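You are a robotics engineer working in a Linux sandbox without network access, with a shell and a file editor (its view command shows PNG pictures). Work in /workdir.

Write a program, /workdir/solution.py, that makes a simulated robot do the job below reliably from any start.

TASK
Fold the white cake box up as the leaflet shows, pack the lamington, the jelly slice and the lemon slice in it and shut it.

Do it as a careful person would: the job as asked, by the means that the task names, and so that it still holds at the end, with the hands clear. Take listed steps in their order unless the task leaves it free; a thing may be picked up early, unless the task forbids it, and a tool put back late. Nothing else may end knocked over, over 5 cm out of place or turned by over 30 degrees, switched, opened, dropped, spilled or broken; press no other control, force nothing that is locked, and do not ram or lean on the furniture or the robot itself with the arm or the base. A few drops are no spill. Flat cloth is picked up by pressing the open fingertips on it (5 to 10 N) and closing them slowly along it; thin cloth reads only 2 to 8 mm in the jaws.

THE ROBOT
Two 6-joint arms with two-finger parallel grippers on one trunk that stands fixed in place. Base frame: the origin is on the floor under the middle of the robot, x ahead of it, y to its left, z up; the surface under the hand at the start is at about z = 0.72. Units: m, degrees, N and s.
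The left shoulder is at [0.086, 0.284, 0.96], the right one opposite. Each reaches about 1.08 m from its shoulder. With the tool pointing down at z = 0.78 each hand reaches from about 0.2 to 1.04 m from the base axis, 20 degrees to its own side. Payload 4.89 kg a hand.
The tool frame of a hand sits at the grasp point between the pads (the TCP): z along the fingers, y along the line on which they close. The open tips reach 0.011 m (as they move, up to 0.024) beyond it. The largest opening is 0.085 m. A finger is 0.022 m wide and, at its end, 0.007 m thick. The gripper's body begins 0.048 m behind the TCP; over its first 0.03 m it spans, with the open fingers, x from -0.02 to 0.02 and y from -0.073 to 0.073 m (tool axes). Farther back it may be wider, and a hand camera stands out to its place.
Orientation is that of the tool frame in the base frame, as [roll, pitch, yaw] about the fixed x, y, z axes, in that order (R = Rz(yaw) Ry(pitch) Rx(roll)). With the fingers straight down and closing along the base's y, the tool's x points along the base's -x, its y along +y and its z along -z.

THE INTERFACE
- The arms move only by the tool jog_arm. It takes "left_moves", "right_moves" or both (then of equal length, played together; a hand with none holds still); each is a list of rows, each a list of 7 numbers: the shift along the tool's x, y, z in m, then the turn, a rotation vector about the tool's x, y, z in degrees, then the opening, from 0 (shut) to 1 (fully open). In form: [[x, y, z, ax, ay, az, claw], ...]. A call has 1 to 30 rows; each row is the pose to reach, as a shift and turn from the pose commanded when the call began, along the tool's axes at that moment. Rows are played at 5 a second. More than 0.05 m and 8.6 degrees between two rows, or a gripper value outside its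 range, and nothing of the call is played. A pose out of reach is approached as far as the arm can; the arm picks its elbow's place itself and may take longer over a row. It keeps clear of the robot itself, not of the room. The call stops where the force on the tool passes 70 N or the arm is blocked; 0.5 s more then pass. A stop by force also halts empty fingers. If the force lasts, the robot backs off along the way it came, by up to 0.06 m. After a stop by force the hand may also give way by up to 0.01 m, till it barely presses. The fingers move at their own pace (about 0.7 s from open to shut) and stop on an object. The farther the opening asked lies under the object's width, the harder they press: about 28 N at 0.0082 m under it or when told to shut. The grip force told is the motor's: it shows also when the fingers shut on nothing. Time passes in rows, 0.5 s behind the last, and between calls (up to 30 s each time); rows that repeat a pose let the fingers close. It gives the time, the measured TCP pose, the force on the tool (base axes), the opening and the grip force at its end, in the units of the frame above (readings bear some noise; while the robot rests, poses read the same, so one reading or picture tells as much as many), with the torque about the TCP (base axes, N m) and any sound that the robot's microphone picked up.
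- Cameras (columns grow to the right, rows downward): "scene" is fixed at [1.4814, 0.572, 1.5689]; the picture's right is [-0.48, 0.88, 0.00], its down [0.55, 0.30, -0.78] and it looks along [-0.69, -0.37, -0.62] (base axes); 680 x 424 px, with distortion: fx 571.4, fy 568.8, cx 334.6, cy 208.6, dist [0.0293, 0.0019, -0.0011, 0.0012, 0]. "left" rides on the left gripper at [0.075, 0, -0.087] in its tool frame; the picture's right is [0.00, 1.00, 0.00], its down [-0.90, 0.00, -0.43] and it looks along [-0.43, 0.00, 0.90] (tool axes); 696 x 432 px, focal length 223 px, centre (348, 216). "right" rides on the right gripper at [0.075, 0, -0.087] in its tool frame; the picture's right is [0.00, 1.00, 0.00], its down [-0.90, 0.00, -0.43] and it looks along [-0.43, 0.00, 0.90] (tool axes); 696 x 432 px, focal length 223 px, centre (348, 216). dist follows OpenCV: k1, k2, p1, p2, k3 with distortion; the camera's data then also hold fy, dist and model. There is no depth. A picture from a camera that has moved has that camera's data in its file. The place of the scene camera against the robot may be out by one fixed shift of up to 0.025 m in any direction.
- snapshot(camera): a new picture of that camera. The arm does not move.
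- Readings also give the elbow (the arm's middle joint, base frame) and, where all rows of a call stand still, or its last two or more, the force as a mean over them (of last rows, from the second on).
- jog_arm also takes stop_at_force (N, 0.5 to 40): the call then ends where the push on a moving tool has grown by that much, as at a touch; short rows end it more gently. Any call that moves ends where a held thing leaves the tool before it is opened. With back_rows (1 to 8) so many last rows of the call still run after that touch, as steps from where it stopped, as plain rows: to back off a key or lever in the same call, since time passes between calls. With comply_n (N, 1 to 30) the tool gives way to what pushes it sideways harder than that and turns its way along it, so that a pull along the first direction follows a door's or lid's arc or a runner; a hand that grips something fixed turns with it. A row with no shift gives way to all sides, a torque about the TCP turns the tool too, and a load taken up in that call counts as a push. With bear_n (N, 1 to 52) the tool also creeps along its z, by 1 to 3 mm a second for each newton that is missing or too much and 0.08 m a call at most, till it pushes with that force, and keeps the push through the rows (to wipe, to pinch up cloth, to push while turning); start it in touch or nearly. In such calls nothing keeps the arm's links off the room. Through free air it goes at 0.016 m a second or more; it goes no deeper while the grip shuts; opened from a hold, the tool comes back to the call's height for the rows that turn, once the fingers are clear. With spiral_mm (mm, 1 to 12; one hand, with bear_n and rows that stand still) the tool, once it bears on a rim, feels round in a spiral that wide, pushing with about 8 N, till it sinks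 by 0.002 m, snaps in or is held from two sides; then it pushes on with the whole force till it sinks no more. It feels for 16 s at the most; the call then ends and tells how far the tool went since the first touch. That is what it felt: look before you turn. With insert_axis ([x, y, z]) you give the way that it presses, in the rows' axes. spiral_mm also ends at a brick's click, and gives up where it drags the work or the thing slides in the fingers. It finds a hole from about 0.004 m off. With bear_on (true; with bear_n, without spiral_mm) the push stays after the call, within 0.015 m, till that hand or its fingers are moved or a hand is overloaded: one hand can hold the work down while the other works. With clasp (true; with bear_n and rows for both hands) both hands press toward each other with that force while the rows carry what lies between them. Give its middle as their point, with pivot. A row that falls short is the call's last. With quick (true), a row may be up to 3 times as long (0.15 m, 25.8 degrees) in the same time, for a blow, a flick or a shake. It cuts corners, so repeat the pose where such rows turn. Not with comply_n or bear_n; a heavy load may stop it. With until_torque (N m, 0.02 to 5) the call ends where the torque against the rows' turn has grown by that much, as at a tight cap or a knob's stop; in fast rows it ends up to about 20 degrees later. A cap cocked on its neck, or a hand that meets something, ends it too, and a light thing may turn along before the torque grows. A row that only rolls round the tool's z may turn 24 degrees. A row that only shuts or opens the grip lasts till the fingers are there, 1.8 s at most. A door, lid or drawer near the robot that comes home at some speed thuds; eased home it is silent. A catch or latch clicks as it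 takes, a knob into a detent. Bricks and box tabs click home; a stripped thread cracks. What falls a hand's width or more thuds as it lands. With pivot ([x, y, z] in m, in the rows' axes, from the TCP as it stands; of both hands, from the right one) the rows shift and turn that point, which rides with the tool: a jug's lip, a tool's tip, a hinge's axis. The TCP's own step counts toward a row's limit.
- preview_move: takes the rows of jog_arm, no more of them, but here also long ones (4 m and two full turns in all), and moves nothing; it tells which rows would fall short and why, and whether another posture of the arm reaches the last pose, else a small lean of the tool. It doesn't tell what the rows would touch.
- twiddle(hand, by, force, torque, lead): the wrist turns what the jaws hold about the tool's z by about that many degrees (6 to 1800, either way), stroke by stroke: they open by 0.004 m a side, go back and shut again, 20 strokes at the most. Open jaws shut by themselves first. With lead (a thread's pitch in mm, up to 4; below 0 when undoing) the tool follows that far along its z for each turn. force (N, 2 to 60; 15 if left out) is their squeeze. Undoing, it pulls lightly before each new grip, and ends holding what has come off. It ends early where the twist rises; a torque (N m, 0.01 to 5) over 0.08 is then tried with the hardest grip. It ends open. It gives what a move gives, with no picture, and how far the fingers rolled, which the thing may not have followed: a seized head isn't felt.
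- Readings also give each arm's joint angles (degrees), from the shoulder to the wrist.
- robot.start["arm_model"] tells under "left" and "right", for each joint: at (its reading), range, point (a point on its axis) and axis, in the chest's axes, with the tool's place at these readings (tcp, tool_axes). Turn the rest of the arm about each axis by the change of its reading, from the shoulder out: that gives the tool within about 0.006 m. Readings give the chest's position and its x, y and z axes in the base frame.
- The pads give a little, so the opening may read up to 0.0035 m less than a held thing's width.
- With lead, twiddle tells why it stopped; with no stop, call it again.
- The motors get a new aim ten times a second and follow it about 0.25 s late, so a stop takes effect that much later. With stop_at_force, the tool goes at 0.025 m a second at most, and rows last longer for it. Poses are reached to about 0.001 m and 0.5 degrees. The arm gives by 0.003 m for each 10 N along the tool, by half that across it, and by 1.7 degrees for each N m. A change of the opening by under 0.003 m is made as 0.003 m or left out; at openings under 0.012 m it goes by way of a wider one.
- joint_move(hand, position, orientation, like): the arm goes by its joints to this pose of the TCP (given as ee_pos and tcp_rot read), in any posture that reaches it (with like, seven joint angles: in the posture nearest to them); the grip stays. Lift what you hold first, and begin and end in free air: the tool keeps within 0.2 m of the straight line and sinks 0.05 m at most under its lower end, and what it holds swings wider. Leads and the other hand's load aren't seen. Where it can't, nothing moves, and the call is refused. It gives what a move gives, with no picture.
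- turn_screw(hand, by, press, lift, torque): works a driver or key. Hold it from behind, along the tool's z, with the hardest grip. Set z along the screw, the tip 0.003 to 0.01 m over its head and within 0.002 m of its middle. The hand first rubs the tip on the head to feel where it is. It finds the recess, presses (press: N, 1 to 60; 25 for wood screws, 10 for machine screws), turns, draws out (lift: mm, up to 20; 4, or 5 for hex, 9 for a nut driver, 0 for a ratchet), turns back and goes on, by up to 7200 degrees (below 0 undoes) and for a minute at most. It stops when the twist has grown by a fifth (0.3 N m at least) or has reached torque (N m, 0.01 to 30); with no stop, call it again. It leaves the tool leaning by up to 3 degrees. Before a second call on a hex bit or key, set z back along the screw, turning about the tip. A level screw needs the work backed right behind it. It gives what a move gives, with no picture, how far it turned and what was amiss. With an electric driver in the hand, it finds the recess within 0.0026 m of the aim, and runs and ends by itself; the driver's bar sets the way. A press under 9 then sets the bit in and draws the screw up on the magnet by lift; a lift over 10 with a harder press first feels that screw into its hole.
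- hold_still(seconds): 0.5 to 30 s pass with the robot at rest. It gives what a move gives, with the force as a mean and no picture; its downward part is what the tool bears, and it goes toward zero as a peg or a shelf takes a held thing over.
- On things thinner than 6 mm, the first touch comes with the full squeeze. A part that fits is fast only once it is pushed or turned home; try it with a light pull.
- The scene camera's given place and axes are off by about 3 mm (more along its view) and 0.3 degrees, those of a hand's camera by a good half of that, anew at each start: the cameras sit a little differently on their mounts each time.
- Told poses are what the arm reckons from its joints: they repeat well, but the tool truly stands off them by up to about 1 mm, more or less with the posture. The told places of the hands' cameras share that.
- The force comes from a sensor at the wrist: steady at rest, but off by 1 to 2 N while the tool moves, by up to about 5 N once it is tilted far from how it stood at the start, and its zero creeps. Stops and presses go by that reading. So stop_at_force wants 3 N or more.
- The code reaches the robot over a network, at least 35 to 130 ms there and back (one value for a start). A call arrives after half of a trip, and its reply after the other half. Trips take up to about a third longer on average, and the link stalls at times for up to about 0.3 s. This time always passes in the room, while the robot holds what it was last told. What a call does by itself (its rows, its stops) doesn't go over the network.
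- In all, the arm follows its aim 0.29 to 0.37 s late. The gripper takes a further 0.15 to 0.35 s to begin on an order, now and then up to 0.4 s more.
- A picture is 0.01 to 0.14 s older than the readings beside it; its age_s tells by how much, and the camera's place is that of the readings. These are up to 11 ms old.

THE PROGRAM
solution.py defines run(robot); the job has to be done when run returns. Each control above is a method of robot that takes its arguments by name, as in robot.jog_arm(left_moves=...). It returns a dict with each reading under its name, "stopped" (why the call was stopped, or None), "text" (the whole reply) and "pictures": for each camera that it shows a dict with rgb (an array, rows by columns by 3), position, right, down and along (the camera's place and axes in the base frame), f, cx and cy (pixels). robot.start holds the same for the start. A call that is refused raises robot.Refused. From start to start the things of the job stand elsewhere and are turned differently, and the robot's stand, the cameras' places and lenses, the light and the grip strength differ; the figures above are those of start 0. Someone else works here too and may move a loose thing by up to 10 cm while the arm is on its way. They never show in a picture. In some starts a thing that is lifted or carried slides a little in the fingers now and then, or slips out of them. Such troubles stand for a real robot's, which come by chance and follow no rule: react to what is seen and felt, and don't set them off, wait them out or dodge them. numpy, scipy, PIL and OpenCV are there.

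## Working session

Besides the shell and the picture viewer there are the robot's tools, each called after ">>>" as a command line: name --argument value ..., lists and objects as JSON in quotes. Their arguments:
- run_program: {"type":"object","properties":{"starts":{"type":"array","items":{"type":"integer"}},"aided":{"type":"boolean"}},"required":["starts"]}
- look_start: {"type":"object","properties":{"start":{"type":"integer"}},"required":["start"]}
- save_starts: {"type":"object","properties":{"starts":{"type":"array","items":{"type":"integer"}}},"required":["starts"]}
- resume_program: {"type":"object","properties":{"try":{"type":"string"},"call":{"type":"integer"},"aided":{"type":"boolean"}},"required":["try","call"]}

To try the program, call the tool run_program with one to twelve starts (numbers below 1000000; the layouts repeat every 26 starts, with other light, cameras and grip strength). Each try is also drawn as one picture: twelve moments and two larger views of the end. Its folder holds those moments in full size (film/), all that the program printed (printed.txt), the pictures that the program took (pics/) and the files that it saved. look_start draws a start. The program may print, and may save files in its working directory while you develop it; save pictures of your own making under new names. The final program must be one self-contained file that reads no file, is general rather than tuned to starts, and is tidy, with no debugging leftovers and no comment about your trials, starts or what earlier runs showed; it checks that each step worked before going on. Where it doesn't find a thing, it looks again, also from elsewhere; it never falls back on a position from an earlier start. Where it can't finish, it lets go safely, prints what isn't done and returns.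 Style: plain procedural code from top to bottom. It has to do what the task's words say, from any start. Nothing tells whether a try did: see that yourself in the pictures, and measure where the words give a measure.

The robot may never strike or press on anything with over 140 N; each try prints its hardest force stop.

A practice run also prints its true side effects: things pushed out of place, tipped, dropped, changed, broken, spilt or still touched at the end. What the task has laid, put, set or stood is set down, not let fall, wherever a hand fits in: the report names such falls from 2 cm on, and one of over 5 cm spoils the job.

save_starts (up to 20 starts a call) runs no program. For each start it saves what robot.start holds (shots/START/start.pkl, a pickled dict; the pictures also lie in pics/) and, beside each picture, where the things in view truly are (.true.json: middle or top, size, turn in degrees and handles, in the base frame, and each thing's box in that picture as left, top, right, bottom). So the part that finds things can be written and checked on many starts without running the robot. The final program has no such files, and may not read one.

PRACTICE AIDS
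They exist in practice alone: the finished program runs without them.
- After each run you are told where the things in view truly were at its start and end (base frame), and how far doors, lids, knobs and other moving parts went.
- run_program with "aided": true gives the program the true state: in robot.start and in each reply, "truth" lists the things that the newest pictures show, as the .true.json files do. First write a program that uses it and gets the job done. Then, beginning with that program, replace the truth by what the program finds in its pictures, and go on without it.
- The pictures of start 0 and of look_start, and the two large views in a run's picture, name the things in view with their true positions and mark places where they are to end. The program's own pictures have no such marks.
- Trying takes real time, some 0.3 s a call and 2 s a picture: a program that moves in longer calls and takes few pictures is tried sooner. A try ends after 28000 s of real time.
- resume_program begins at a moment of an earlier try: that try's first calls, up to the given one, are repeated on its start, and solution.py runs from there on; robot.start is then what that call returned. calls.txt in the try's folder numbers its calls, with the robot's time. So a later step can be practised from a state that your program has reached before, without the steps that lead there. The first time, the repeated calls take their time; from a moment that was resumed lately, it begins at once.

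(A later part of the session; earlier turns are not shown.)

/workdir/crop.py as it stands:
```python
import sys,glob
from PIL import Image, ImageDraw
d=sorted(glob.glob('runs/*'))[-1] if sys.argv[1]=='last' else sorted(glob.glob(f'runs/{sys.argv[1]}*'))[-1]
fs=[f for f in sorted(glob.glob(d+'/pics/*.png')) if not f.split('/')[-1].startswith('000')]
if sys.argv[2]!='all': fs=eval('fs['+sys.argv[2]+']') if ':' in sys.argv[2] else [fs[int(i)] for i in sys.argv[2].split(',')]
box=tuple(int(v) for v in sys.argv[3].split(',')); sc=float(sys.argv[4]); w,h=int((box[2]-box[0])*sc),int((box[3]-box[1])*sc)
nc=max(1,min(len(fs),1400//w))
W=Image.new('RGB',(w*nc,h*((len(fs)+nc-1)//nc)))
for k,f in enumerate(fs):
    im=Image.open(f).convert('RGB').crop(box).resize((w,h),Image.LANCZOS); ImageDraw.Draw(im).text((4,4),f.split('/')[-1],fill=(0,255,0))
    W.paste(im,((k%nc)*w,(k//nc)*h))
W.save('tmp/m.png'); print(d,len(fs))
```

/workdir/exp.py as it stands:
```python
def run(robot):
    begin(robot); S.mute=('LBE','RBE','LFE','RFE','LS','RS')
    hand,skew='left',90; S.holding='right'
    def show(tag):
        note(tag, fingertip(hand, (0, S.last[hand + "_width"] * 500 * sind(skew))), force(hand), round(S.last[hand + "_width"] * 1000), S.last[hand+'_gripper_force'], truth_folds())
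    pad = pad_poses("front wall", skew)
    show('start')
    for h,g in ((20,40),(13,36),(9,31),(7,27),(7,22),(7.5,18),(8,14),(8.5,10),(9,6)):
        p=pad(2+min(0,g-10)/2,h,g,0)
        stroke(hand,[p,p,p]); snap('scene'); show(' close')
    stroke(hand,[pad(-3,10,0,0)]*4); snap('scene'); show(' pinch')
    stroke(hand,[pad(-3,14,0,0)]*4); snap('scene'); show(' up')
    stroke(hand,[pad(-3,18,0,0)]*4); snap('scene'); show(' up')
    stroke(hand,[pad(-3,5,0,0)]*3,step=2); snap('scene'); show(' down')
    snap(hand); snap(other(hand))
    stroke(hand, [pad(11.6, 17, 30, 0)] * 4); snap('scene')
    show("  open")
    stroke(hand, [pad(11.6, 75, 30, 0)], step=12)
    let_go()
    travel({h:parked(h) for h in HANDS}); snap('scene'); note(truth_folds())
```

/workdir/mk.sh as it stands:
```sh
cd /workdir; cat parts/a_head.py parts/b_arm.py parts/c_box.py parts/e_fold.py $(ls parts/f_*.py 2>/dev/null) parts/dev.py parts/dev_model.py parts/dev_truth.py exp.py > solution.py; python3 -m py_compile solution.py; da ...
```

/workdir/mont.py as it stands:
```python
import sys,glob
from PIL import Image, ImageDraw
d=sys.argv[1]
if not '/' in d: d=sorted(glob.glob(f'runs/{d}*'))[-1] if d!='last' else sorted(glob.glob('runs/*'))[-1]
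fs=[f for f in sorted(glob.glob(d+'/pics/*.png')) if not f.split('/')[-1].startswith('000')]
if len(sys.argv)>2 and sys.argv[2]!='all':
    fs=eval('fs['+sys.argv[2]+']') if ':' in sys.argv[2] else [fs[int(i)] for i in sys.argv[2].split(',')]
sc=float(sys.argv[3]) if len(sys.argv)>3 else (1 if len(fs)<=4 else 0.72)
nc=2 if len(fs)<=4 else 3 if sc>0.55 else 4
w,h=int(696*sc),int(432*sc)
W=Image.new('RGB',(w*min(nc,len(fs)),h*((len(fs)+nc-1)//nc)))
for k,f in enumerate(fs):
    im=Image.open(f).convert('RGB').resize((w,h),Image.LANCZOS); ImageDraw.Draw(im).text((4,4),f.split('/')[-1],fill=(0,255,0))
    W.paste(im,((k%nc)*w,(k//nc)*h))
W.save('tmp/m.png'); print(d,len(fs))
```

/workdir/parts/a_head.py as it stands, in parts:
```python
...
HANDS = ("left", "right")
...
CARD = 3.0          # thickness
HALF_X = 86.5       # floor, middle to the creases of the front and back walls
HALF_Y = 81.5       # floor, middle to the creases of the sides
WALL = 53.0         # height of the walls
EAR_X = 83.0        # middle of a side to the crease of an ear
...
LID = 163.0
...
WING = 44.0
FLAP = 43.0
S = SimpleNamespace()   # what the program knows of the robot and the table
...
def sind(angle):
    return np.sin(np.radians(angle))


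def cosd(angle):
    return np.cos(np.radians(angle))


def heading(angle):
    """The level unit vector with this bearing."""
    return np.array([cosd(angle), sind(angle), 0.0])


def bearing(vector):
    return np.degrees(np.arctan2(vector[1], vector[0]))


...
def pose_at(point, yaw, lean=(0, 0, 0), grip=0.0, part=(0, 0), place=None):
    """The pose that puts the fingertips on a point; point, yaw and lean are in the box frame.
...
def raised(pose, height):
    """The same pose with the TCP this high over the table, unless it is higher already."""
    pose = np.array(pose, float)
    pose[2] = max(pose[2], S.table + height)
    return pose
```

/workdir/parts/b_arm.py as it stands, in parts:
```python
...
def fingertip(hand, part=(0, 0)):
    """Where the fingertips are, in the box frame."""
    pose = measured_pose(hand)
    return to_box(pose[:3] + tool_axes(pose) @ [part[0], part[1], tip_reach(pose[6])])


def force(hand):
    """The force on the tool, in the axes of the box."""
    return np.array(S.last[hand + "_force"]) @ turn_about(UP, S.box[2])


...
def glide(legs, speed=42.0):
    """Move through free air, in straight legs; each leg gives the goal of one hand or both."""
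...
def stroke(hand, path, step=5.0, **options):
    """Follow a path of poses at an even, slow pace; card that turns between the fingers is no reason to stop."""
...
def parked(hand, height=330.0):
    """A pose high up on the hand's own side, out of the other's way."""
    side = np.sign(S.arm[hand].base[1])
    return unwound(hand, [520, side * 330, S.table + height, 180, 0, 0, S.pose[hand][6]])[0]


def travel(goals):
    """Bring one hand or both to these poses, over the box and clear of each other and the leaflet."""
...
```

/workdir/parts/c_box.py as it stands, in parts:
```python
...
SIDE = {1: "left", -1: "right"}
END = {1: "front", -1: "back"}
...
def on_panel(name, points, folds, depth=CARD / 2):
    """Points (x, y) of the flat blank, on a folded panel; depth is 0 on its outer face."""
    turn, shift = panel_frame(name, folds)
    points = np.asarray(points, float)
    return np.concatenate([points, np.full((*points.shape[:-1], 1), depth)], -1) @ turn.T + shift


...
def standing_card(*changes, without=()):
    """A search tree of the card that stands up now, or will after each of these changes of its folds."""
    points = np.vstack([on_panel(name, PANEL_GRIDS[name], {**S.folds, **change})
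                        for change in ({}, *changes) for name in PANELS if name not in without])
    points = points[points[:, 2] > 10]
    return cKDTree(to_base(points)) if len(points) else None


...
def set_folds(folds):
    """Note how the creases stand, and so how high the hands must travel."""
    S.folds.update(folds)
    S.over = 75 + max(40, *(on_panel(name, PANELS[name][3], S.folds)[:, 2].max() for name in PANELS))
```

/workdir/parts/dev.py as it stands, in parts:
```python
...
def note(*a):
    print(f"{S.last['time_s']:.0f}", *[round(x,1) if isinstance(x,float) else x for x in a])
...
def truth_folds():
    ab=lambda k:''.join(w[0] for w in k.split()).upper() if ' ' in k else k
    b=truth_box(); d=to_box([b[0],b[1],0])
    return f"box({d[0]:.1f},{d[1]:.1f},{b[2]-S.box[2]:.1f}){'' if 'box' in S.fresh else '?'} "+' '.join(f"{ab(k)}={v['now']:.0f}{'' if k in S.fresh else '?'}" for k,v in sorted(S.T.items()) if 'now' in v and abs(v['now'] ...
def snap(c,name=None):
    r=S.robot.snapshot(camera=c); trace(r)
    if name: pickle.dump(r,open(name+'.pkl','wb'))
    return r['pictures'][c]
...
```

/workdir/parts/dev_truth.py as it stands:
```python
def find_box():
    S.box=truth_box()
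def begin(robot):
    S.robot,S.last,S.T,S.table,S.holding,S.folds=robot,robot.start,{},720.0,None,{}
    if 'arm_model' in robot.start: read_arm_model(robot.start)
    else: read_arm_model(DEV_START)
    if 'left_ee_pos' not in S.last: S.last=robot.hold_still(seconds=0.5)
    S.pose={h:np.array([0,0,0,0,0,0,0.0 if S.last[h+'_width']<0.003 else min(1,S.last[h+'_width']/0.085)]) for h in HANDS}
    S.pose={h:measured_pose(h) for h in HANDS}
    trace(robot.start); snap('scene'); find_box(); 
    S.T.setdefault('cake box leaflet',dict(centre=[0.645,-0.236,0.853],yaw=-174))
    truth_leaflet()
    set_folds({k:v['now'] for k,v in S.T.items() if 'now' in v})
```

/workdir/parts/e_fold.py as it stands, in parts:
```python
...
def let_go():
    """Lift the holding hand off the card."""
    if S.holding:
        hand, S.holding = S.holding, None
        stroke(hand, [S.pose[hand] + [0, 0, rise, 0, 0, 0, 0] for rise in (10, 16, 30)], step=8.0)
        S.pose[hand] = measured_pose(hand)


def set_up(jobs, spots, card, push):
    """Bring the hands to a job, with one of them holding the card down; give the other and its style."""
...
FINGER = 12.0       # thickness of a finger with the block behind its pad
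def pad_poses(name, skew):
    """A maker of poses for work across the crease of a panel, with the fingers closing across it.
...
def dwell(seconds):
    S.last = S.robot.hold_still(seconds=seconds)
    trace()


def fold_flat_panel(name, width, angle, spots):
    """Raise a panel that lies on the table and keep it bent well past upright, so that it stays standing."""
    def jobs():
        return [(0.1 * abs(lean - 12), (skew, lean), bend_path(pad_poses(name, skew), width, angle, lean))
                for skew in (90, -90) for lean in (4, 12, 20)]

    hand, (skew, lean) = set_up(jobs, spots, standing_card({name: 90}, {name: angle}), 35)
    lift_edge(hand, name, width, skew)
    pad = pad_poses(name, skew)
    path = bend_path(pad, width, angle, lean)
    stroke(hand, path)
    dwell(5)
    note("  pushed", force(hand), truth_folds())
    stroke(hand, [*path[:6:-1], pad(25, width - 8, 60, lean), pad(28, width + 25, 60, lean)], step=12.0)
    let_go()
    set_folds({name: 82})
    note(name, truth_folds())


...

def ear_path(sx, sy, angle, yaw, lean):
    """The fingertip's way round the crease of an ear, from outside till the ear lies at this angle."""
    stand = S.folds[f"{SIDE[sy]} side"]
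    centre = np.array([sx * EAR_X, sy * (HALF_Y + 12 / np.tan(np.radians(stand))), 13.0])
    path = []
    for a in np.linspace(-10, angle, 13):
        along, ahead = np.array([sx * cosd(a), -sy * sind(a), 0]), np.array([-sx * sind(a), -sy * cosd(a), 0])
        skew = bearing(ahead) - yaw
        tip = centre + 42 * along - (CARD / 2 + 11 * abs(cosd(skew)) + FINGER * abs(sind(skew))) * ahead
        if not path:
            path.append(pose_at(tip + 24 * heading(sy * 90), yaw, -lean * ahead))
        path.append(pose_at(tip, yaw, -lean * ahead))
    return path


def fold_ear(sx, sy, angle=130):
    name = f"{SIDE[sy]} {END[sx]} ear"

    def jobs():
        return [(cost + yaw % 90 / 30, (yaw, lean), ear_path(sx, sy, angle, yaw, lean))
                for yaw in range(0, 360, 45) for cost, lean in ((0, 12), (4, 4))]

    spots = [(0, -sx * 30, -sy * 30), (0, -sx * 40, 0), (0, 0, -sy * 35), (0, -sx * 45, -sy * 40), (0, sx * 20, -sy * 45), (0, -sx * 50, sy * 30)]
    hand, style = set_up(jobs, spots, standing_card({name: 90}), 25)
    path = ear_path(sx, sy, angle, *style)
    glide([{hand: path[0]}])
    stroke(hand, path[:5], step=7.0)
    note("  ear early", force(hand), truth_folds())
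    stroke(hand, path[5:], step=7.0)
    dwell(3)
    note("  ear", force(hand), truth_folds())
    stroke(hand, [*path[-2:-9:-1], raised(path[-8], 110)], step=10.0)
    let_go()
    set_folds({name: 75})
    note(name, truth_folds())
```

>>> resume_program --try "022_start0" --call 120 --aided true

```text
start 0: the program ran to its end; ended at 321 s after 37 calls; force stops 0; side effects: none; picture: runs/024_start0/film.png
truly, at the start (base frame, m): white cake box middle [0.63, 0.129, 0.721], turned 111.0 degrees; lamington middle [0.946, 0.124, 0.743], turned 146.0 degrees; white cake box inside top [0.628, 0.129, 0.723], turned 111.0 degrees; jelly slice middle [0.9, 0.065, 0.742], turned 139.0 degrees; lemon slice middle [0.854, 0.006, 0.742], turned 144.0 degrees; cake box leaflet middle [0.645, -0.236, 0.853], turned -174.0 degrees; white cake box right front ear middle [0.697, 0.27, 0.721], turned to -0.0 degrees (shut 90.0, open 0.0); white cake box right side middle [0.592, 0.231, 0.721], turned to -0.0 degrees (shut 90.0, open 0.0); white cake box left back ear middle [0.563, -0.011, 0.721], turned to 0.0 degrees (shut 90.0, open 0.0); white cake box left lid wing middle [0.454, -0.041, 0.721], turned to 0.0 degrees (shut 90.0, open 0.0); white cake box right back ear middle [0.487, 0.191, 0.721], turned to 0.0 degrees (shut 90.0, open 0.0); white cake box left side middle [0.668, 0.028, 0.721], turned to -0.0 degrees (shut 90.0, open 0.0); white cake box lid middle [0.423, 0.051, 0.721], turned to 0.0 degrees (shut 90.0, open 0.0); white cake box front wall middle [0.736, 0.169, 0.721], turned to -0.0 degrees (shut 90.0, open 0.0); white cake box back wall middle [0.524, 0.089, 0.721], turned to -0.0 degrees (shut 90.0, open 0.0);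 white cake box wall top middle [0.764, 0.18, 0.721], turned to -0.0 degrees (shut 90.0, open 0.0)
truly, at the end (base frame, m): white cake box middle [0.635, 0.132, 0.722], turned 111.0 degrees; lamington middle [0.946, 0.124, 0.743], turned 146.0 degrees; white cake box inside top [0.634, 0.131, 0.723], turned 111.0 degrees; jelly slice middle [0.9, 0.065, 0.742], turned 139.0 degrees; lemon slice middle [0.854, 0.006, 0.742], turned 144.0 degrees; cake box leaflet middle [0.645, -0.236, 0.853], turned -174.0 degrees; white cake box right side middle [0.607, 0.208, 0.748], turned to 89.6 degrees (shut 90.0, open 0.0); white cake box right back ear middle [0.53, 0.15, 0.748], turned to 71.3 degrees (shut 90.0, open 0.0); white cake box right front ear middle [0.695, 0.21, 0.748], turned to 89.6 degrees (shut 90.0, open 0.0); white cake box wall top middle [0.714, 0.161, 0.775], turned to 82.0 degrees (shut 90.0, open 0.0); white cake box inner wall middle [0.71, 0.16, 0.749], turned to 97.2 degrees (shut 90.0, open 0.0); white cake box front wall middle [0.717, 0.162, 0.748], turned to 89.5 degrees (shut 90.0, open 0.0); white cake box right lid wing middle [0.391, 0.144, 0.722], turned to 0.0 degrees (shut 90.0, open 0.0); white cake box back wall middle [0.529, 0.092, 0.721], turned to -0.0 degrees (shut 90.0, open 0.0); white cake box left back ear middle [0.568, 0.049, 0.748], turned to 73.0 degrees (shut 90.0, open 0.0); white cake box left side middle [0.664, 0.055, 0.748], turned to 89.4 degrees (shut 90.0, open 0.0)
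truly, parts that move: white cake box right front ear turns from 90 (shut) to 0 (open) degrees: -0 at the start, -0 to 89.6 on the way, 89.6 at the end; white cake box right side turns from 90 (shut) to 0 (open) degrees: -0 at the start, -0 to 90 on the way, 89.6 at the end; white cake box left back ear turns from 90 (shut) to 0 (open) degrees: 0 at the start, 0 to 73 on the way, 73 at the end; white cake box left lid wing turns from 90 (shut) to 0 (open) degrees: 0 at the start, 0 to 0 on the way, 0 at the end; white cake box right back ear turns from 90 (shut) to 0 (open) degrees: 0 at the start, 0 to 71.3 on the way, 71.3 at the end; white cake box left side turns from 90 (shut) to 0 (open) degrees: -0 at the start, -0 to 90 on the way, 89.4 at the end; white cake box lid turns from 90 (shut) to 0 (open) degrees: 0 at the start, 0 to 0 on the way, -0 at the end; white cake box front wall turns from 90 (shut) to 0 (open) degrees: -0 at the start, -0 to 90 on the way, 89.5 at the end
287 start [88.9 -0.  31.3] [-0.2 -0.5  4.3] 37 1.6 box(0.0,0.0,0.0) FW=89 IW=33 WT=98
289  close [88.6  0.5 18.1] [0.7 0.5 1.7] 42 3.5 box(0.0,0.0,0.0) FW=89 IW=41 WT=98
   >> ['stopped in row 4 (left hand): the held thing left the tool; the commanded pose is now the measured one']
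292  close [88.3 -0.3 12.3] [ 2.3 -0.7 -1.1] 36 3.5 box(0.0,0.0,0.0) FW=89 IW=51 WT=98
   >> ['stopped in row 3 (left hand): the held thing left the tool; the commanded pose is now the measured one']
294  close [88.4 -0.2  9.8] [-0.9 -1.7  2.1] 31 1.2 box(0.0,0.0,0.0) FW=89 IW=56 WT=98
295  close [88.4  0.3  7.5] [-1.3 -1.1  2. ] 28 1.4 box(0.0,0.0,0.0) FW=89 IW=61 WT=98
296  close [88.5  0.3  7. ] [-5.5  1.1  3.1] 26 11.4 box(0.0,0.0,0.0) FW=89 IW=64 WT=96
298  close [88.7  0.4  7.2] [-5.9  0.5  1. ] 23 14.4 box(0.6,-0.2,0.0) FW=89 IW=78 WT=86
300  close [89.   0.4  7.3] [-6.8  0.7  1.4] 20 16.9 box(0.6,-0.2,0.0) FW=89 IW=87 WT=80
302  close [88.8  0.2  7.5] [-7.5 -0.1  0.5] 15 16.3 box(0.7,-0.3,0.1) FW=89 IW=101 WT=72
   >> ['heard: click, click']
304  close [88.8  0.7  7.8] [ 1.4 -1.6 -3.5] 9 9.9 box(0.8,-0.1,0.2) FW=90 IW=99 WT=81
305  pinch [88.8  0.8  8.1] [ 2.  -0.7 -5.8] 9 28.1 box(0.9,0.1,0.3) FW=90 IW=99 WT=81
307  up [88.6  0.4 10.9] [ 0.1  2.9 -7.8] 9 27.8 box(0.8,-0.1,0.2) FW=90 IW=99 WT=81
308  up [88.8  0.1 14.6] [ -2.6   0.5 -11.4] 10 27.5 box(0.7,-0.3,0.1) BW=2 FW=90 IW=99 WT=81
311  down [88.8  0.2  7.9] [1.4 1.8 3.4] 9 28.2 box(0.8,-0.1,0.2) FW=90 IW=99 WT=82
313   open [98.3  0.2 16.7] [-0.2  0.2 -0.2] 30 0.2 box(0.8,-0.1,0.2) FW=90 IW=97 WT=82
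321 box(-1.3,-0.5,-0.0) FW=90 IW=97 WT=82
```

```bash
cd /workdir
python3 mont.py last -5: ; tail -3 runs/024_start0/calls.txt; python3 - <<'E'
import pickle
s=pickle.load(open('/workdir/shots/0/start.pkl','rb')); print(list(s.keys()))
E
```

```text
runs/024_start0 5
155 315.9 s jog_arm
156 320.6 s jog_arm
157 320.6 s snapshot
['stopped', 'text', 'time_s', 'left_ee_pos', 'left_tcp_rot', 'left_force', 'left_moment', 'left_width', 'left_gripper_force', 'left_joint angles', 'left_elbow', 'right_ee_pos', 'right_tcp_rot', 'right_force', 'right_moment', 'right_width', 'right_gripper_force', 'right_joint angles', 'right_elbow', 'chest position', 'chest axes', 'pictures', 'arm_model']
```

View /workdir/tmp/m.png

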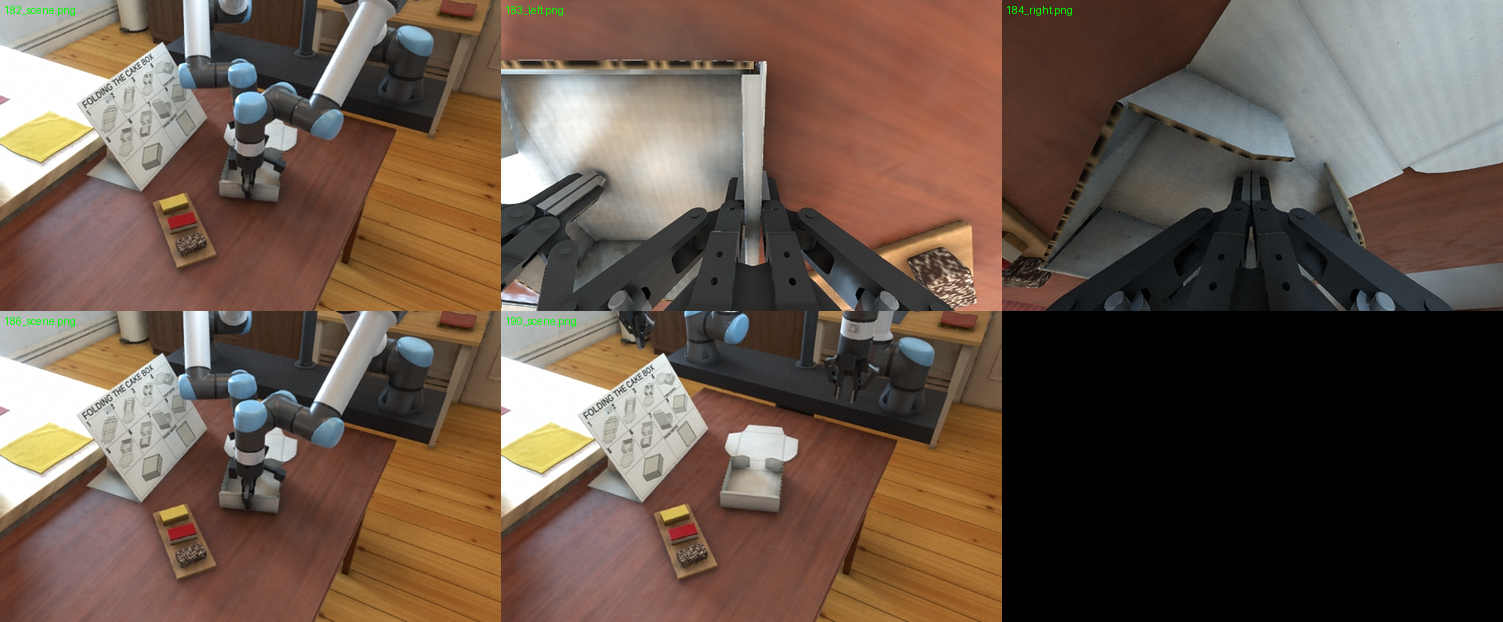

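```bash
cd /workdir && python3 - <<'E'
s=open('parts/e_fold.py').read()
s=s.replace("def fold_flat_panel(name, width, angle, spots):","def fold_flat_panel(name, width, angle, spots, seconds=5):")
s=s.replace("""    dwell(5)
    note("  pushed\"""","""    dwell(seconds)
    snap("scene")
    note("  pushed\"""")
s=s.replace("""    set_folds({name: 82})
    note(name""","""    set_folds({name: 0.62 * (angle - 15)})
    snap("scene")
    note(name""")
open('parts/e_fold.py','w').write(s)
open('parts/f_lid.py','w').write('''

# ---------------------------------------------------------------- the lid

def lid_nose(wall, lid=0.0, back=0.0):
    """The outer face of the lid, this far back from its nose, as distance out from the back crease and height."""
    x, _, z = on_panel("lid", (-HALF_X - WALL - LID + back, 0), {"back wall": wall, "lid": lid}, 0)
    return np.array([-HALF_X - x, z])


def nose_pose(pad, nose, below, lean, gap=66.0):
    """The pose that has the nose of the lid on the outer pad, this far from the pad's end."""
    return pad(nose[0] - below * sind(lean), nose[1] - below * cosd(lean), gap, lean)


def raising_path(skew):
    pad = pad_poses("back wall", skew)
    path = [pad(WALL + LID + 14, 1.0, 66, 28), pad(WALL + LID - 2, 0.8, 66, 28)]
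    for wall, lid, below, lean, short in ((4, 0, 0, 28, 2.5), (10, 1, 1, 27, 2), (20, 3, 3, 24, 0), (30, 5, 5, 20, 0), (42, 5, 8, 16, 0),
                                          (54, 5, 10, 12, 0), (66, 5, 11, 10, 0), (78, 5, 12, 8, 0), (90, 8, 12, 8, 0)):
        path.append(nose_pose(pad, lid_nose(wall, lid) - [short, 0], below, lean))
    return path


def raise_back_wall():
    def jobs():
        return [(0, skew, raising_path(skew)) for skew in (90, -90)]

    card = standing_card({"back wall": 45}, {"back wall": 90, "lid": 8})
    hand, skew = set_up(jobs, [(0, 30, 0), (0, 30, 30), (0, 30, -30), (1, 10, 0)], card, 30)
    path = raising_path(skew)
    glide([{hand: path[0] + [0, 0, 8, 0, 0, 0, 0]}])
    for part in (path[:2], path[2:4], path[4:6], path[6:8], path[8:]):
        stroke(hand, part, step=4.0 if part[0] is path[0] or part[0] is path[2] else 12.0)
        snap("scene")
        note("  raise", force(hand), truth_folds())
    dwell(4)
    stroke(hand, [*path[-2:4:-1], path[5] + [*(25 * heading(S.box[2] + 180))[:2], 40, 0, 0, 0, 0]], step=15.0)
    let_go()
    set_folds({"back wall": 45})
    snap("scene")
    note("back wall", truth_folds())
''')
open('exp.py','w').write('''def run(robot):
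    begin(robot); S.mute=('LFE','RFE','LS','RS','FW','WT','IW')
    set_folds({'right side':90,'left side':90,'left front ear':90,'right front ear':90,'front wall':90,'wall top':82,'inner wall':97,'left back ear':72,'right back ear':72})
    for sy in (1,-1):
        fold_flat_panel(f"{SIDE[sy]} wing", WING, 158, [(0,-225,-sy*40),(2,-225,-sy*25),(1,-195,-sy*40),(1,-255,-sy*40)])
    fold_flat_panel("flap", FLAP, 122, [(0,-185,0),(2,-200,0),(1,-185,25),(1,-185,-25)], 3)
    raise_back_wall()
    travel({h:parked(h) for h in HANDS}); snap('scene'); note(truth_folds())
''')
E
sh mk.sh
```

```text
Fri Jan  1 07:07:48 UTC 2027
```

>>> resume_program --try "024_start0" --call 157 --aided true

```text
start 0: the program ran to its end; ended at 473 s after 68 calls; force stops 0; side effects: none; picture: runs/025_start0/film.png
truly, at the start (base frame, m): white cake box middle [0.63, 0.129, 0.721], turned 111.0 degrees; lamington middle [0.946, 0.124, 0.743], turned 146.0 degrees; white cake box inside top [0.628, 0.129, 0.723], turned 111.0 degrees; jelly slice middle [0.9, 0.065, 0.742], turned 139.0 degrees; lemon slice middle [0.854, 0.006, 0.742], turned 144.0 degrees; cake box leaflet middle [0.645, -0.236, 0.853], turned -174.0 degrees; white cake box right front ear middle [0.697, 0.27, 0.721], turned to -0.0 degrees (shut 90.0, open 0.0); white cake box right side middle [0.592, 0.231, 0.721], turned to -0.0 degrees (shut 90.0, open 0.0); white cake box left back ear middle [0.563, -0.011, 0.721], turned to 0.0 degrees (shut 90.0, open 0.0); white cake box left lid wing middle [0.454, -0.041, 0.721], turned to 0.0 degrees (shut 90.0, open 0.0); white cake box right back ear middle [0.487, 0.191, 0.721], turned to 0.0 degrees (shut 90.0, open 0.0); white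 cake box left side middle [0.668, 0.028, 0.721], turned to -0.0 degrees (shut 90.0, open 0.0); white cake box lid middle [0.423, 0.051, 0.721], turned to 0.0 degrees (shut 90.0, open 0.0); white cake box front wall middle [0.736, 0.169, 0.721], turned to -0.0 degrees (shut 90.0, open 0.0); white cake box back wall middle [0.524, 0.089, 0.721], turned to -0.0 degrees (shut 90.0, open 0.0); white cake box wall top middle [0.764, 0.18, 0.721], turned to -0.0 degrees (shut 90.0, open 0.0)
truly, at the end (base frame, m): white cake box middle [0.638, 0.132, 0.722], turned 111.0 degrees; lamington middle [0.946, 0.124, 0.743], turned 146.0 degrees; white cake box inside top [0.637, 0.131, 0.723], turned 111.0 degrees; jelly slice middle [0.9, 0.065, 0.742], turned 139.0 degrees; lemon slice middle [0.854, 0.006, 0.742], turned 144.0 degrees; cake box leaflet middle [0.645, -0.236, 0.853], turned -174.0 degrees; white cake box right side middle [0.61, 0.208, 0.748], turned to 89.1 degrees (shut 90.0, open 0.0); white cake box right back ear middle [0.533, 0.15, 0.748], turned to 71.3 degrees (shut 90.0, open 0.0); white cake box right front ear middle [0.698, 0.21, 0.748], turned to 89.6 degrees (shut 90.0, open 0.0); white cake box wall top middle [0.717, 0.161, 0.775], turned to 82.1 degrees (shut 90.0, open 0.0); white cake box right lid wing middle [0.401, 0.124, 0.742], turned to 91.9 degrees (shut 90.0, open 0.0); white cake box inner wall middle [0.713, 0.16, 0.749], turned to 97.1 degrees (shut 90.0, open 0.0); white cake box front wall middle [0.72, 0.162, 0.748], turned to 89.5 degrees (shut 90.0, open 0.0); white cake box back wall middle [0.532, 0.092, 0.721], turned to -0.0 degrees (shut 90.0, open 0.0); white cake box left back ear middle [0.571, 0.049, 0.748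], turned to 72.9 degrees (shut 90.0, open 0.0); white cake box left side middle [0.667, 0.055, 0.748], turned to 89.4 degrees (shut 90.0, open 0.0)
truly, parts that move: white cake box right front ear turns from 90 (shut) to 0 (open) degrees: -0 at the start, -0 to 89.6 on the way, 89.6 at the end; white cake box right side turns from 90 (shut) to 0 (open) degrees: -0 at the start, -0 to 90 on the way, 89.1 at the end; white cake box left back ear turns from 90 (shut) to 0 (open) degrees: 0 at the start, 0 to 73 on the way, 72.9 at the end; white cake box left lid wing turns from 90 (shut) to 0 (open) degrees: 0 at the start, 0 to 155.8 on the way, 91.2 at the end; white cake box right back ear turns from 90 (shut) to 0 (open) degrees: 0 at the start, 0 to 71.3 on the way, 71.3 at the end; white cake box left side turns from 90 (shut) to 0 (open) degrees: -0 at the start, -0 to 90 on the way, 89.4 at the end; white cake box lid turns from 90 (shut) to 0 (open) degrees: 0 at the start, 0 to 1.8 on the way, -0 at the end; white cake box front wall turns from 90 (shut) to 0 (open) degrees: -0 at the start, -0 to 90 on the way, 89.5 at the end
   >> ['taken']
321 choice 22 left (90, 20) hold [-225.  -45.   29.] 270.0 [  4. -11.]
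338   edge 0.9 -5.4 [-225.7  120.     0.1] [ 1.4 14.9  1.1]
340   lifted True [ 0.7 12.3  2.6] box(0.5,-0.2,0.0) LBE=71 LW=38 RBE=73
353   pushed [-1.7  1.9  2.4] box(0.5,-0.2,0.0) LBE=71 LW=157 RBE=73
359 left wing box(0.6,0.3,0.0) LBE=71 LW=92 RBE=73
359 choice 11 right (-90, 12) hold [-191.   44.   29.] 45.0 [ 5. 11.]
377   edge 0.9 -5.4 [-225.1 -120.3    0.5] [ -3.2 -13.7   0.1]
379   lifted True [ -2.8 -11.    2.5] box(0.0,0.0,0.0) LBE=71 LW=92 RBE=73 RW=37
393   pushed [-1.7 -1.1  4.3] box(0.2,-0.0,0.2) LBE=71 LW=92 RBE=73 RW=156
397 right wing box(0.2,-0.0,0.2) LBE=71 LW=92 RBE=73 RW=91
397 choice 23 right (90, 12) hold [-180.   -0.   29.] 0.0 [11.  4.]
413   edge 0.3 -5.4 [-343.7   -0.6    0.3] [-11.6  -0.1   1.4]
414   edge 0.3 -6.6 [-343.4   -0.6    0.2] [-12.5  -1.7   3.1]
416   lifted True [-11.5  -1.7   3.6] box(2.3,-1.0,-0.2) flap=37 LBE=71 LW=92 RBE=73 RW=91
427   pushed [-2.8 -0.8  2. ] box(2.5,-1.2,-0.0) flap=116 LBE=71 LW=92 RBE=73 RW=91
432 flap box(1.5,-1.2,-0.3) flap=66 LBE=71 LW=92 RBE=73 RW=91
432 choice 18 right 90 hold [16.  6. 30.] 45.0 [ 9. 20.]
445   raise [-4.   0.3  2.6] box(-0.0,0.1,-0.1) flap=115 LBE=71? LW=92 RBE=73? RW=91
448   raise [-3.7  0.6 -0.2] box(0.4,-0.1,-0.1) flap=98 LBE=71? LW=92 lid=2 RBE=73? RW=91
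450   raise [-1.2  1.1 -0.7] box(0.4,-0.1,0.0) flap=66 LBE=71 LW=92? lid=2? RBE=73 RW=91?
453   raise [-1.3  0.7  0.5] box(0.4,-0.1,0.0) flap=66? LBE=71 LW=92 lid=2? RBE=73 RW=91?
456   raise [-1.3  0.9  0.2] box(0.4,-0.1,0.1) flap=66? LBE=71 LW=92? RBE=73 RW=91?
467 back wall box(0.6,-0.2,0.0) flap=66 LBE=71 LW=92? RBE=73 RW=91?
473 box(0.6,-0.1,0.1) flap=66? LBE=71 LW=92 RBE=73 RW=91?
```

```bash
cd /workdir && python3 crop.py last -7: 230,110,450,290 2.1; tail -32 runs/025_start0/calls.txt
```

```text
runs/025_start0 7
194 411.5 s jog_arm
195 413.3 s jog_arm
196 414.4 s jog_arm
197 416.4 s jog_arm
198 418.4 s jog_arm
199 423.5 s jog_arm
200 427.0 s hold_still
201 427.1 s snapshot
202 429.9 s jog_arm
203 431.5 s jog_arm
204 431.6 s snapshot
205 436.3 s jog_arm
206 437.5 s jog_arm
207 439.0 s jog_arm
208 440.5 s jog_arm
209 442.7 s jog_arm
210 444.7 s jog_arm
211 444.8 s snapshot
212 448.2 s jog_arm
213 448.2 s snapshot
214 450.5 s jog_arm
215 450.5 s snapshot
216 452.8 s jog_arm
217 452.8 s snapshot
218 456.1 s jog_arm
219 456.1 s snapshot
220 460.7 s hold_still
221 465.5 s jog_arm
222 467.2 s jog_arm
223 467.2 s snapshot
224 473.3 s jog_arm
225 473.3 s snapshot
```

View /workdir/tmp/m.png

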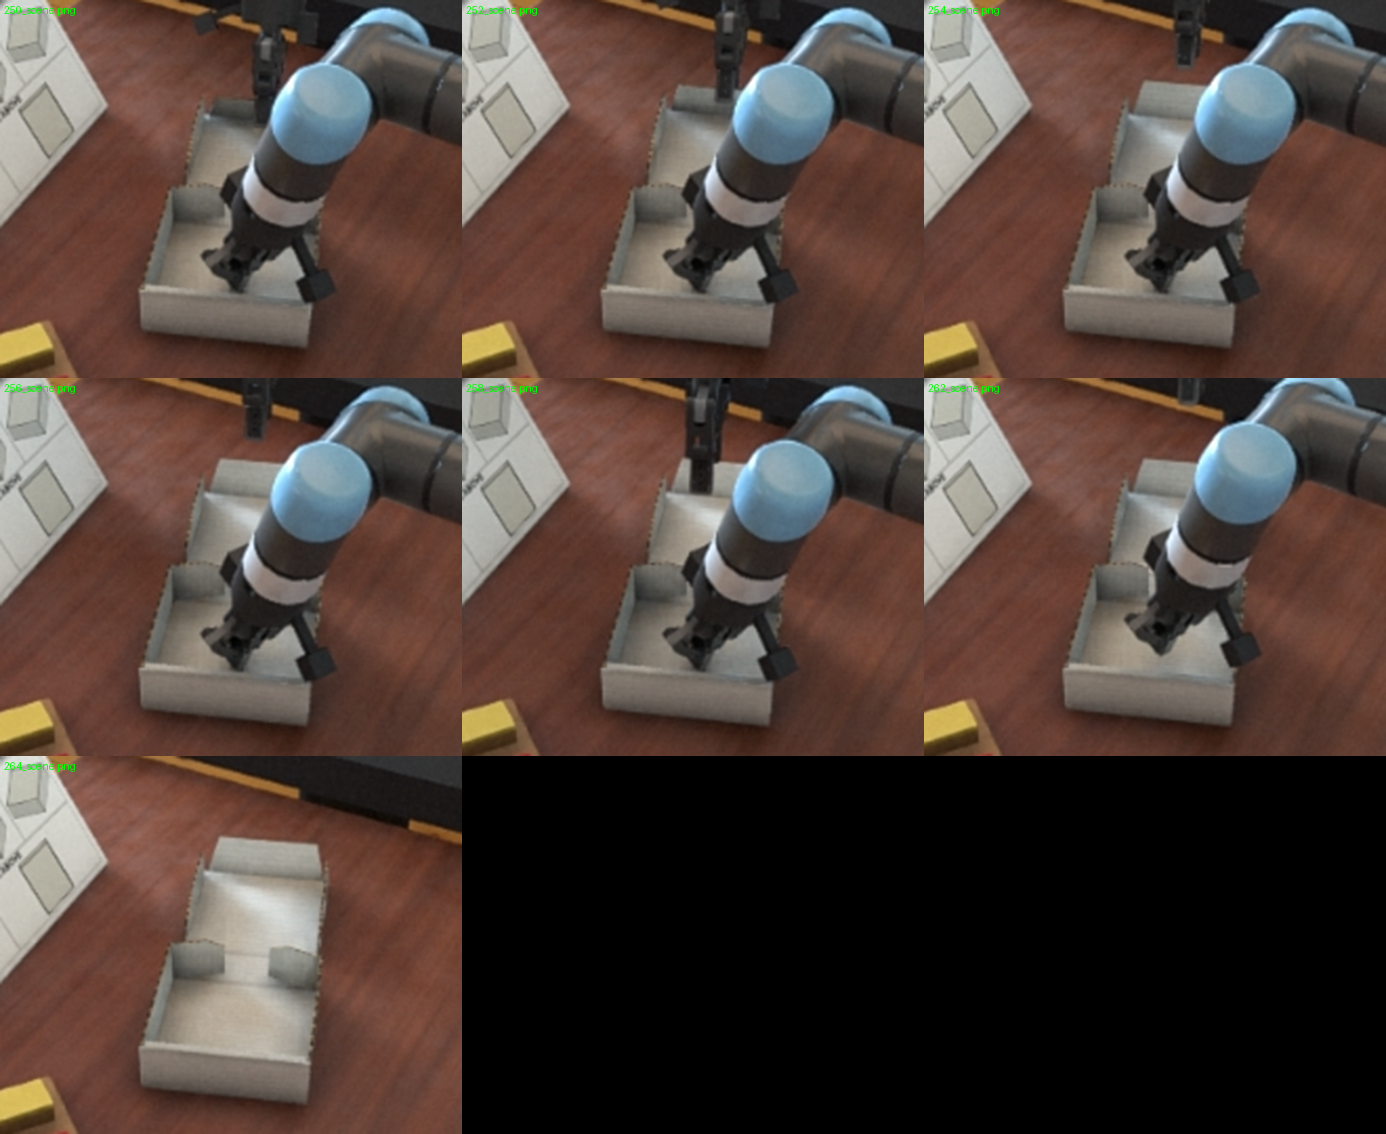

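```bash
cd /workdir
cat > exp.py <<'E'
def run(robot):
    begin(robot); S.mute=('LFE','RFE','LS','RS','FW','WT','IW','LBE','RBE','LW','RW')
    set_folds({'right side':90,'left side':90,'left front ear':90,'right front ear':90,'front wall':90,'wall top':82,'inner wall':97,'left back ear':72,'right back ear':72,'left wing':91,'right wing':91,'flap':66})
    def jobs():
        return [(0, skew, raising_path(skew)) for skew in (90, -90)]
    card = standing_card({"back wall": 45}, {"back wall": 90, "lid": 8})
    hand, skew = set_up(jobs, [(0, 30, 0), (0, 30, 30), (0, 30, -30), (1, 10, 0)], card, 30)
    pad = pad_poses("back wall", skew)
    def show(t):
        snap(hand); note(t, fingertip(hand,(0,33*sind(skew))), force(hand), truth_folds())
    glide([{hand:pad(250,12,66,28)}]); show('near')
    stroke(hand,[pad(232,4,66,28)]); show('low')
    stroke(hand,[pad(232,-5,66,28)],step=2.0,stop_at_force=3); show('table')
    low=fingertip(hand,(0,33*sind(skew)))[2]-0.4
    for d in (222,217,214,212):
        stroke(hand,[pad(d,low,66,28)],step=3); show(d)
    stroke(hand,[pad(212,low+10,66,28)],step=3); show('up')
    stroke(hand,[pad(210,low+30,66,28)],step=3); show('up')
E
sh mk.sh
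```

```text
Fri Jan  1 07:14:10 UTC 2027
```

>>> resume_program --try "025_start0" --call 204 --aided true

```text
start 0: the program ran to its end; ended at 453 s after 23 calls; force stops 0; side effects: cake box is still touched; cake box flap is still touched; picture: runs/026_start0/film.png
truly, at the start (base frame, m): white cake box middle [0.63, 0.129, 0.721], turned 111.0 degrees; lamington middle [0.946, 0.124, 0.743], turned 146.0 degrees; white cake box inside top [0.628, 0.129, 0.723], turned 111.0 degrees; jelly slice middle [0.9, 0.065, 0.742], turned 139.0 degrees; lemon slice middle [0.854, 0.006, 0.742], turned 144.0 degrees; cake box leaflet middle [0.645, -0.236, 0.853], turned -174.0 degrees; white cake box right front ear middle [0.697, 0.27, 0.721], turned to -0.0 degrees (shut 90.0, open 0.0); white cake box right side middle [0.592, 0.231, 0.721], turned to -0.0 degrees (shut 90.0, open 0.0); white cake box left back ear middle [0.563, -0.011, 0.721], turned to 0.0 degrees (shut 90.0, open 0.0); white cake box left lid wing middle [0.454, -0.041, 0.721], turned to 0.0 degrees (shut 90.0, open 0.0); white cake box right back ear middle [0.487, 0.191, 0.721], turned to 0.0 degrees (shut 90.0, open 0.0); white cake box left side middle [0.668, 0.028, 0.721], turned to -0.0 degrees (shut 90.0, open 0.0); white cake box lid middle [0.423, 0.051, 0.721], turned to 0.0 degrees (shut 90.0, open 0.0); white cake box front wall middle [0.736, 0.169, 0.721], turned to -0.0 degrees (shut 90.0, open 0.0); white cake box back wall middle [0.524, 0.089, 0.721], turned to -0.0 degrees (shut 90.0, open 0.0); white cake box wall top middle [0.764, 0.18, 0.721], turned to -0.0 degrees (shut 90.0, open 0.0)
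truly, at the end (base frame, m): white cake box middle [0.64, 0.132, 0.721], turned 111.0 degrees; lamington middle [0.946, 0.124, 0.743], turned 146.0 degrees; white cake box inside top [0.639, 0.132, 0.723], turned 111.0 degrees; jelly slice middle [0.9, 0.065, 0.742], turned 139.0 degrees; lemon slice middle [0.854, 0.006, 0.742], turned 144.0 degrees; white cake box lid flap middle [0.355, 0.026, 0.772], turned to 70.6 degrees (shut 90.0, open 0.0); white cake box inner wall middle [0.715, 0.16, 0.749], turned to 97.1 degrees (shut 90.0, open 0.0); white cake box front wall middle [0.722, 0.163, 0.748], turned to 89.5 degrees (shut 90.0, open 0.0); white cake box wall top middle [0.718, 0.162, 0.775], turned to 82.1 degrees (shut 90.0, open 0.0); white cake box lid middle [0.434, 0.055, 0.737], turned to 5.9 degrees (shut 90.0, open 0.0); white cake box right side middle [0.612, 0.209, 0.748], turned to 89.5 degrees (shut 90.0, open 0.0); white cake box right front ear middle [0.7, 0.211, 0.748], turned to 89.6 degrees (shut 90.0, open 0.0); white cake box left front ear middle [0.737, 0.112, 0.748], turned to 89.6 degrees (shut 90.0, open 0.0); white cake box left side middle [0.669, 0.056, 0.748], turned to 89.4 degrees (shut 90.0, open 0.0); white cake box right lid wing middle [0.407, 0.127, 0.758], turned to 91.9 degrees (shut 90.0, open 0.0); white cake box left lid wing middle [0.461, -0.017, 0.758], turned to 91.2 degrees (shut 90.0, open 0.0)
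truly, parts that move: white cake box right front ear turns from 90 (shut) to 0 (open) degrees: -0 at the start, -0 to 89.6 on the way, 89.6 at the end; white cake box right side turns from 90 (shut) to 0 (open) degrees: -0 at the start, -0 to 89.6 on the way, 89.5 at the end; white cake box left back ear turns from 90 (shut) to 0 (open) degrees: 0 at the start, 0 to 73 on the way, 72.9 at the end; white cake box left lid wing turns from 90 (shut) to 0 (open) degrees: 0 at the start, 0 to 155.8 on the way, 91.2 at the end; white cake box right back ear turns from 90 (shut) to 0 (open) degrees: 0 at the start, 0 to 71.3 on the way, 71.2 at the end; white cake box left side turns from 90 (shut) to 0 (open) degrees: -0 at the start, -0 to 89.4 on the way, 89.4 at the end; white cake box lid turns from 90 (shut) to 0 (open) degrees: 0 at the start, 0 to 5.9 on the way, 5.9 at the end; white cake box front wall turns from 90 (shut) to 0 (open) degrees: -0 at the start, -0 to 89.5 on the way, 89.5 at the end
   >> ['taken']
432 choice 18 right 90 hold [16.  6. 30.] 45.0 [ 9. 20.]
442 near [-336.3    1.    13.1] [-1.6  1.1  0.6] box(-0.0,0.1,-0.1) flap=66
444 low [-317.7    0.9    4.2] [-2.   0.6  0. ] box(-0.0,0.1,-0.1) flap=66
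445 table [-317.7    0.7    3.3] [-1.7  1.3  0.3] box(-0.0,0.1,-0.1) flap=66
446 222 [-309.4   -0.4    3.3] [-3.4  1.2  2.2] box(0.2,-0.1,0.3) flap=66
448 217 [-304.9   -0.4    3.1] [-5.2  1.4  3.2] box(0.2,-0.1,0.3) flap=66
448 214 [-304.    -0.2    3. ] [-9.6  0.2  3.4] box(0.4,-0.1,-0.1) flap=66
449 212 [-302.1   -0.9    3.2] [-10.8   1.6   0.8] box(2.1,0.1,0.1) flap=68
451 up [-301.2   -0.6   12.3] [-8.8  1.  -0.5] box(2.6,-0.1,0.1) flap=71 lid=2
453 up [-299.    -0.4   32.2] [-7.9  0.5  0.1] box(2.6,-0.1,0.1) flap=71 lid=6
```

```bash
cd /workdir && python3 - <<'E'
s=open('parts/e_fold.py').read()
old=s[s.index("def ear_path("):]
new='''def ear_path(sx, sy, angle, yaw, lean):
    """The fingertip's way round the crease of an ear, from outside till the ear lies at this angle."""
    stand = S.folds[f"{SIDE[sy]} side"]
    first = S.folds.get(f"{SIDE[sy]} {END[sx]} ear", 0.0) - 18
    centre = np.array([sx * EAR_X, sy * (HALF_Y + 12 / np.tan(np.radians(stand))), 13.0])
    path = []
    for a in np.linspace(first, angle, 13):
        along, ahead = np.array([sx * cosd(a), -sy * sind(a), 0]), np.array([-sx * sind(a), -sy * cosd(a), 0])
        skew = bearing(ahead) - yaw
        tip = centre + 42 * along - (CARD / 2 + 11 * abs(cosd(skew)) + FINGER * abs(sind(skew))) * ahead
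        if not path:
            path.append(pose_at(tip - 18 * ahead, yaw, -lean * ahead))
        path.append(pose_at(tip, yaw, -lean * ahead))
    return path


def fold_ear(sx, sy, angle=157):
    name = f"{SIDE[sy]} {END[sx]} ear"

    def jobs():
        return [(cost + yaw % 90 / 30, (yaw, lean), ear_path(sx, sy, angle, yaw, lean))
                for yaw in range(0, 360, 45) for cost, lean in ((0, 12), (4, 4))]

    spots = [(0, -sx * 30, -sy * 30), (0, -sx * 40, 0), (0, 0, -sy * 35), (0, -sx * 45, -sy * 40), (0, sx * 20, -sy * 45), (0, -sx * 50, sy * 30)]
    hand, style = set_up(jobs, spots, standing_card({name: 90}), 25)
    path = ear_path(sx, sy, angle, *style)
    glide([{hand: path[0]}])
    stroke(hand, path, step=7.0)
    dwell(3)
    note("  ear", force(hand), truth_folds())
    stroke(hand, [*path[-2:-9:-1], raised(path[-8], 110)], step=10.0)
    let_go()
    set_folds({name: 90})
    note(name, truth_folds())
'''
s=s.replace(old,new)
open('parts/e_fold.py','w').write(s)
s=open('parts/f_lid.py').read()
s=s.replace("path = [pad(WALL + LID + 14, 1.0, 66, 28), pad(WALL + LID - 2, 0.8, 66, 28)]","path = [pad(WALL + LID + 36, 16, 66, 28), pad(WALL + LID + 12, 4.0, 66, 28), pad(WALL + LID - 1, 3.6, 66, 28)]")
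s=s.replace("((4, 0, 0, 28, 2.5), (10, 1, 1, 27, 2), (20, 3, 3, 24, 0), (30, 5, 5, 20, 0), (42, 5, 8, 16, 0),","((2, 4, 0, 28, 2.5), (8, 8, 1, 27, 2), (18, 10, 3, 24, 1), (30, 10, 5, 20, 0), (42, 10, 8, 16, 0),")
s=s.replace("""    glide([{hand: path[0] + [0, 0, 8, 0, 0, 0, 0]}])
    for part in (path[:2], path[2:4], path[4:6], path[6:8], path[8:]):
        stroke(hand, part, step=4.0 if part[0] is path[0] or part[0] is path[2] else 12.0)""","""    glide([{hand: path[0]}])
    for k, part in enumerate((path[:3], path[3:5], path[5:7], path[7:9], path[9:])):
        stroke(hand, part, step=4.0 if k < 2 else 12.0)""")
s=s.replace("path[-2:4:-1], path[5]","path[-2:5:-1], path[6]")
open('parts/f_lid.py','w').write(s)
open('exp.py','w').write('''def run(robot):
    begin(robot); S.mute=('LFE','RFE','LS','RS','FW','WT','IW')
    set_folds({'right side':90,'left side':90,'left front ear':90,'right front ear':90,'front wall':90,'wall top':82,'inner wall':97,'left back ear':72,'right back ear':72,'left wing':91,'right wing':91,'flap':66})
    for sy in (1,-1): fold_ear(-1,sy)
    raise_back_wall()
    travel({h:parked(h) for h in HANDS}); snap('scene'); note(truth_folds())
''')
E
sh mk.sh
```

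```text
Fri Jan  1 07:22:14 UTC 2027
```

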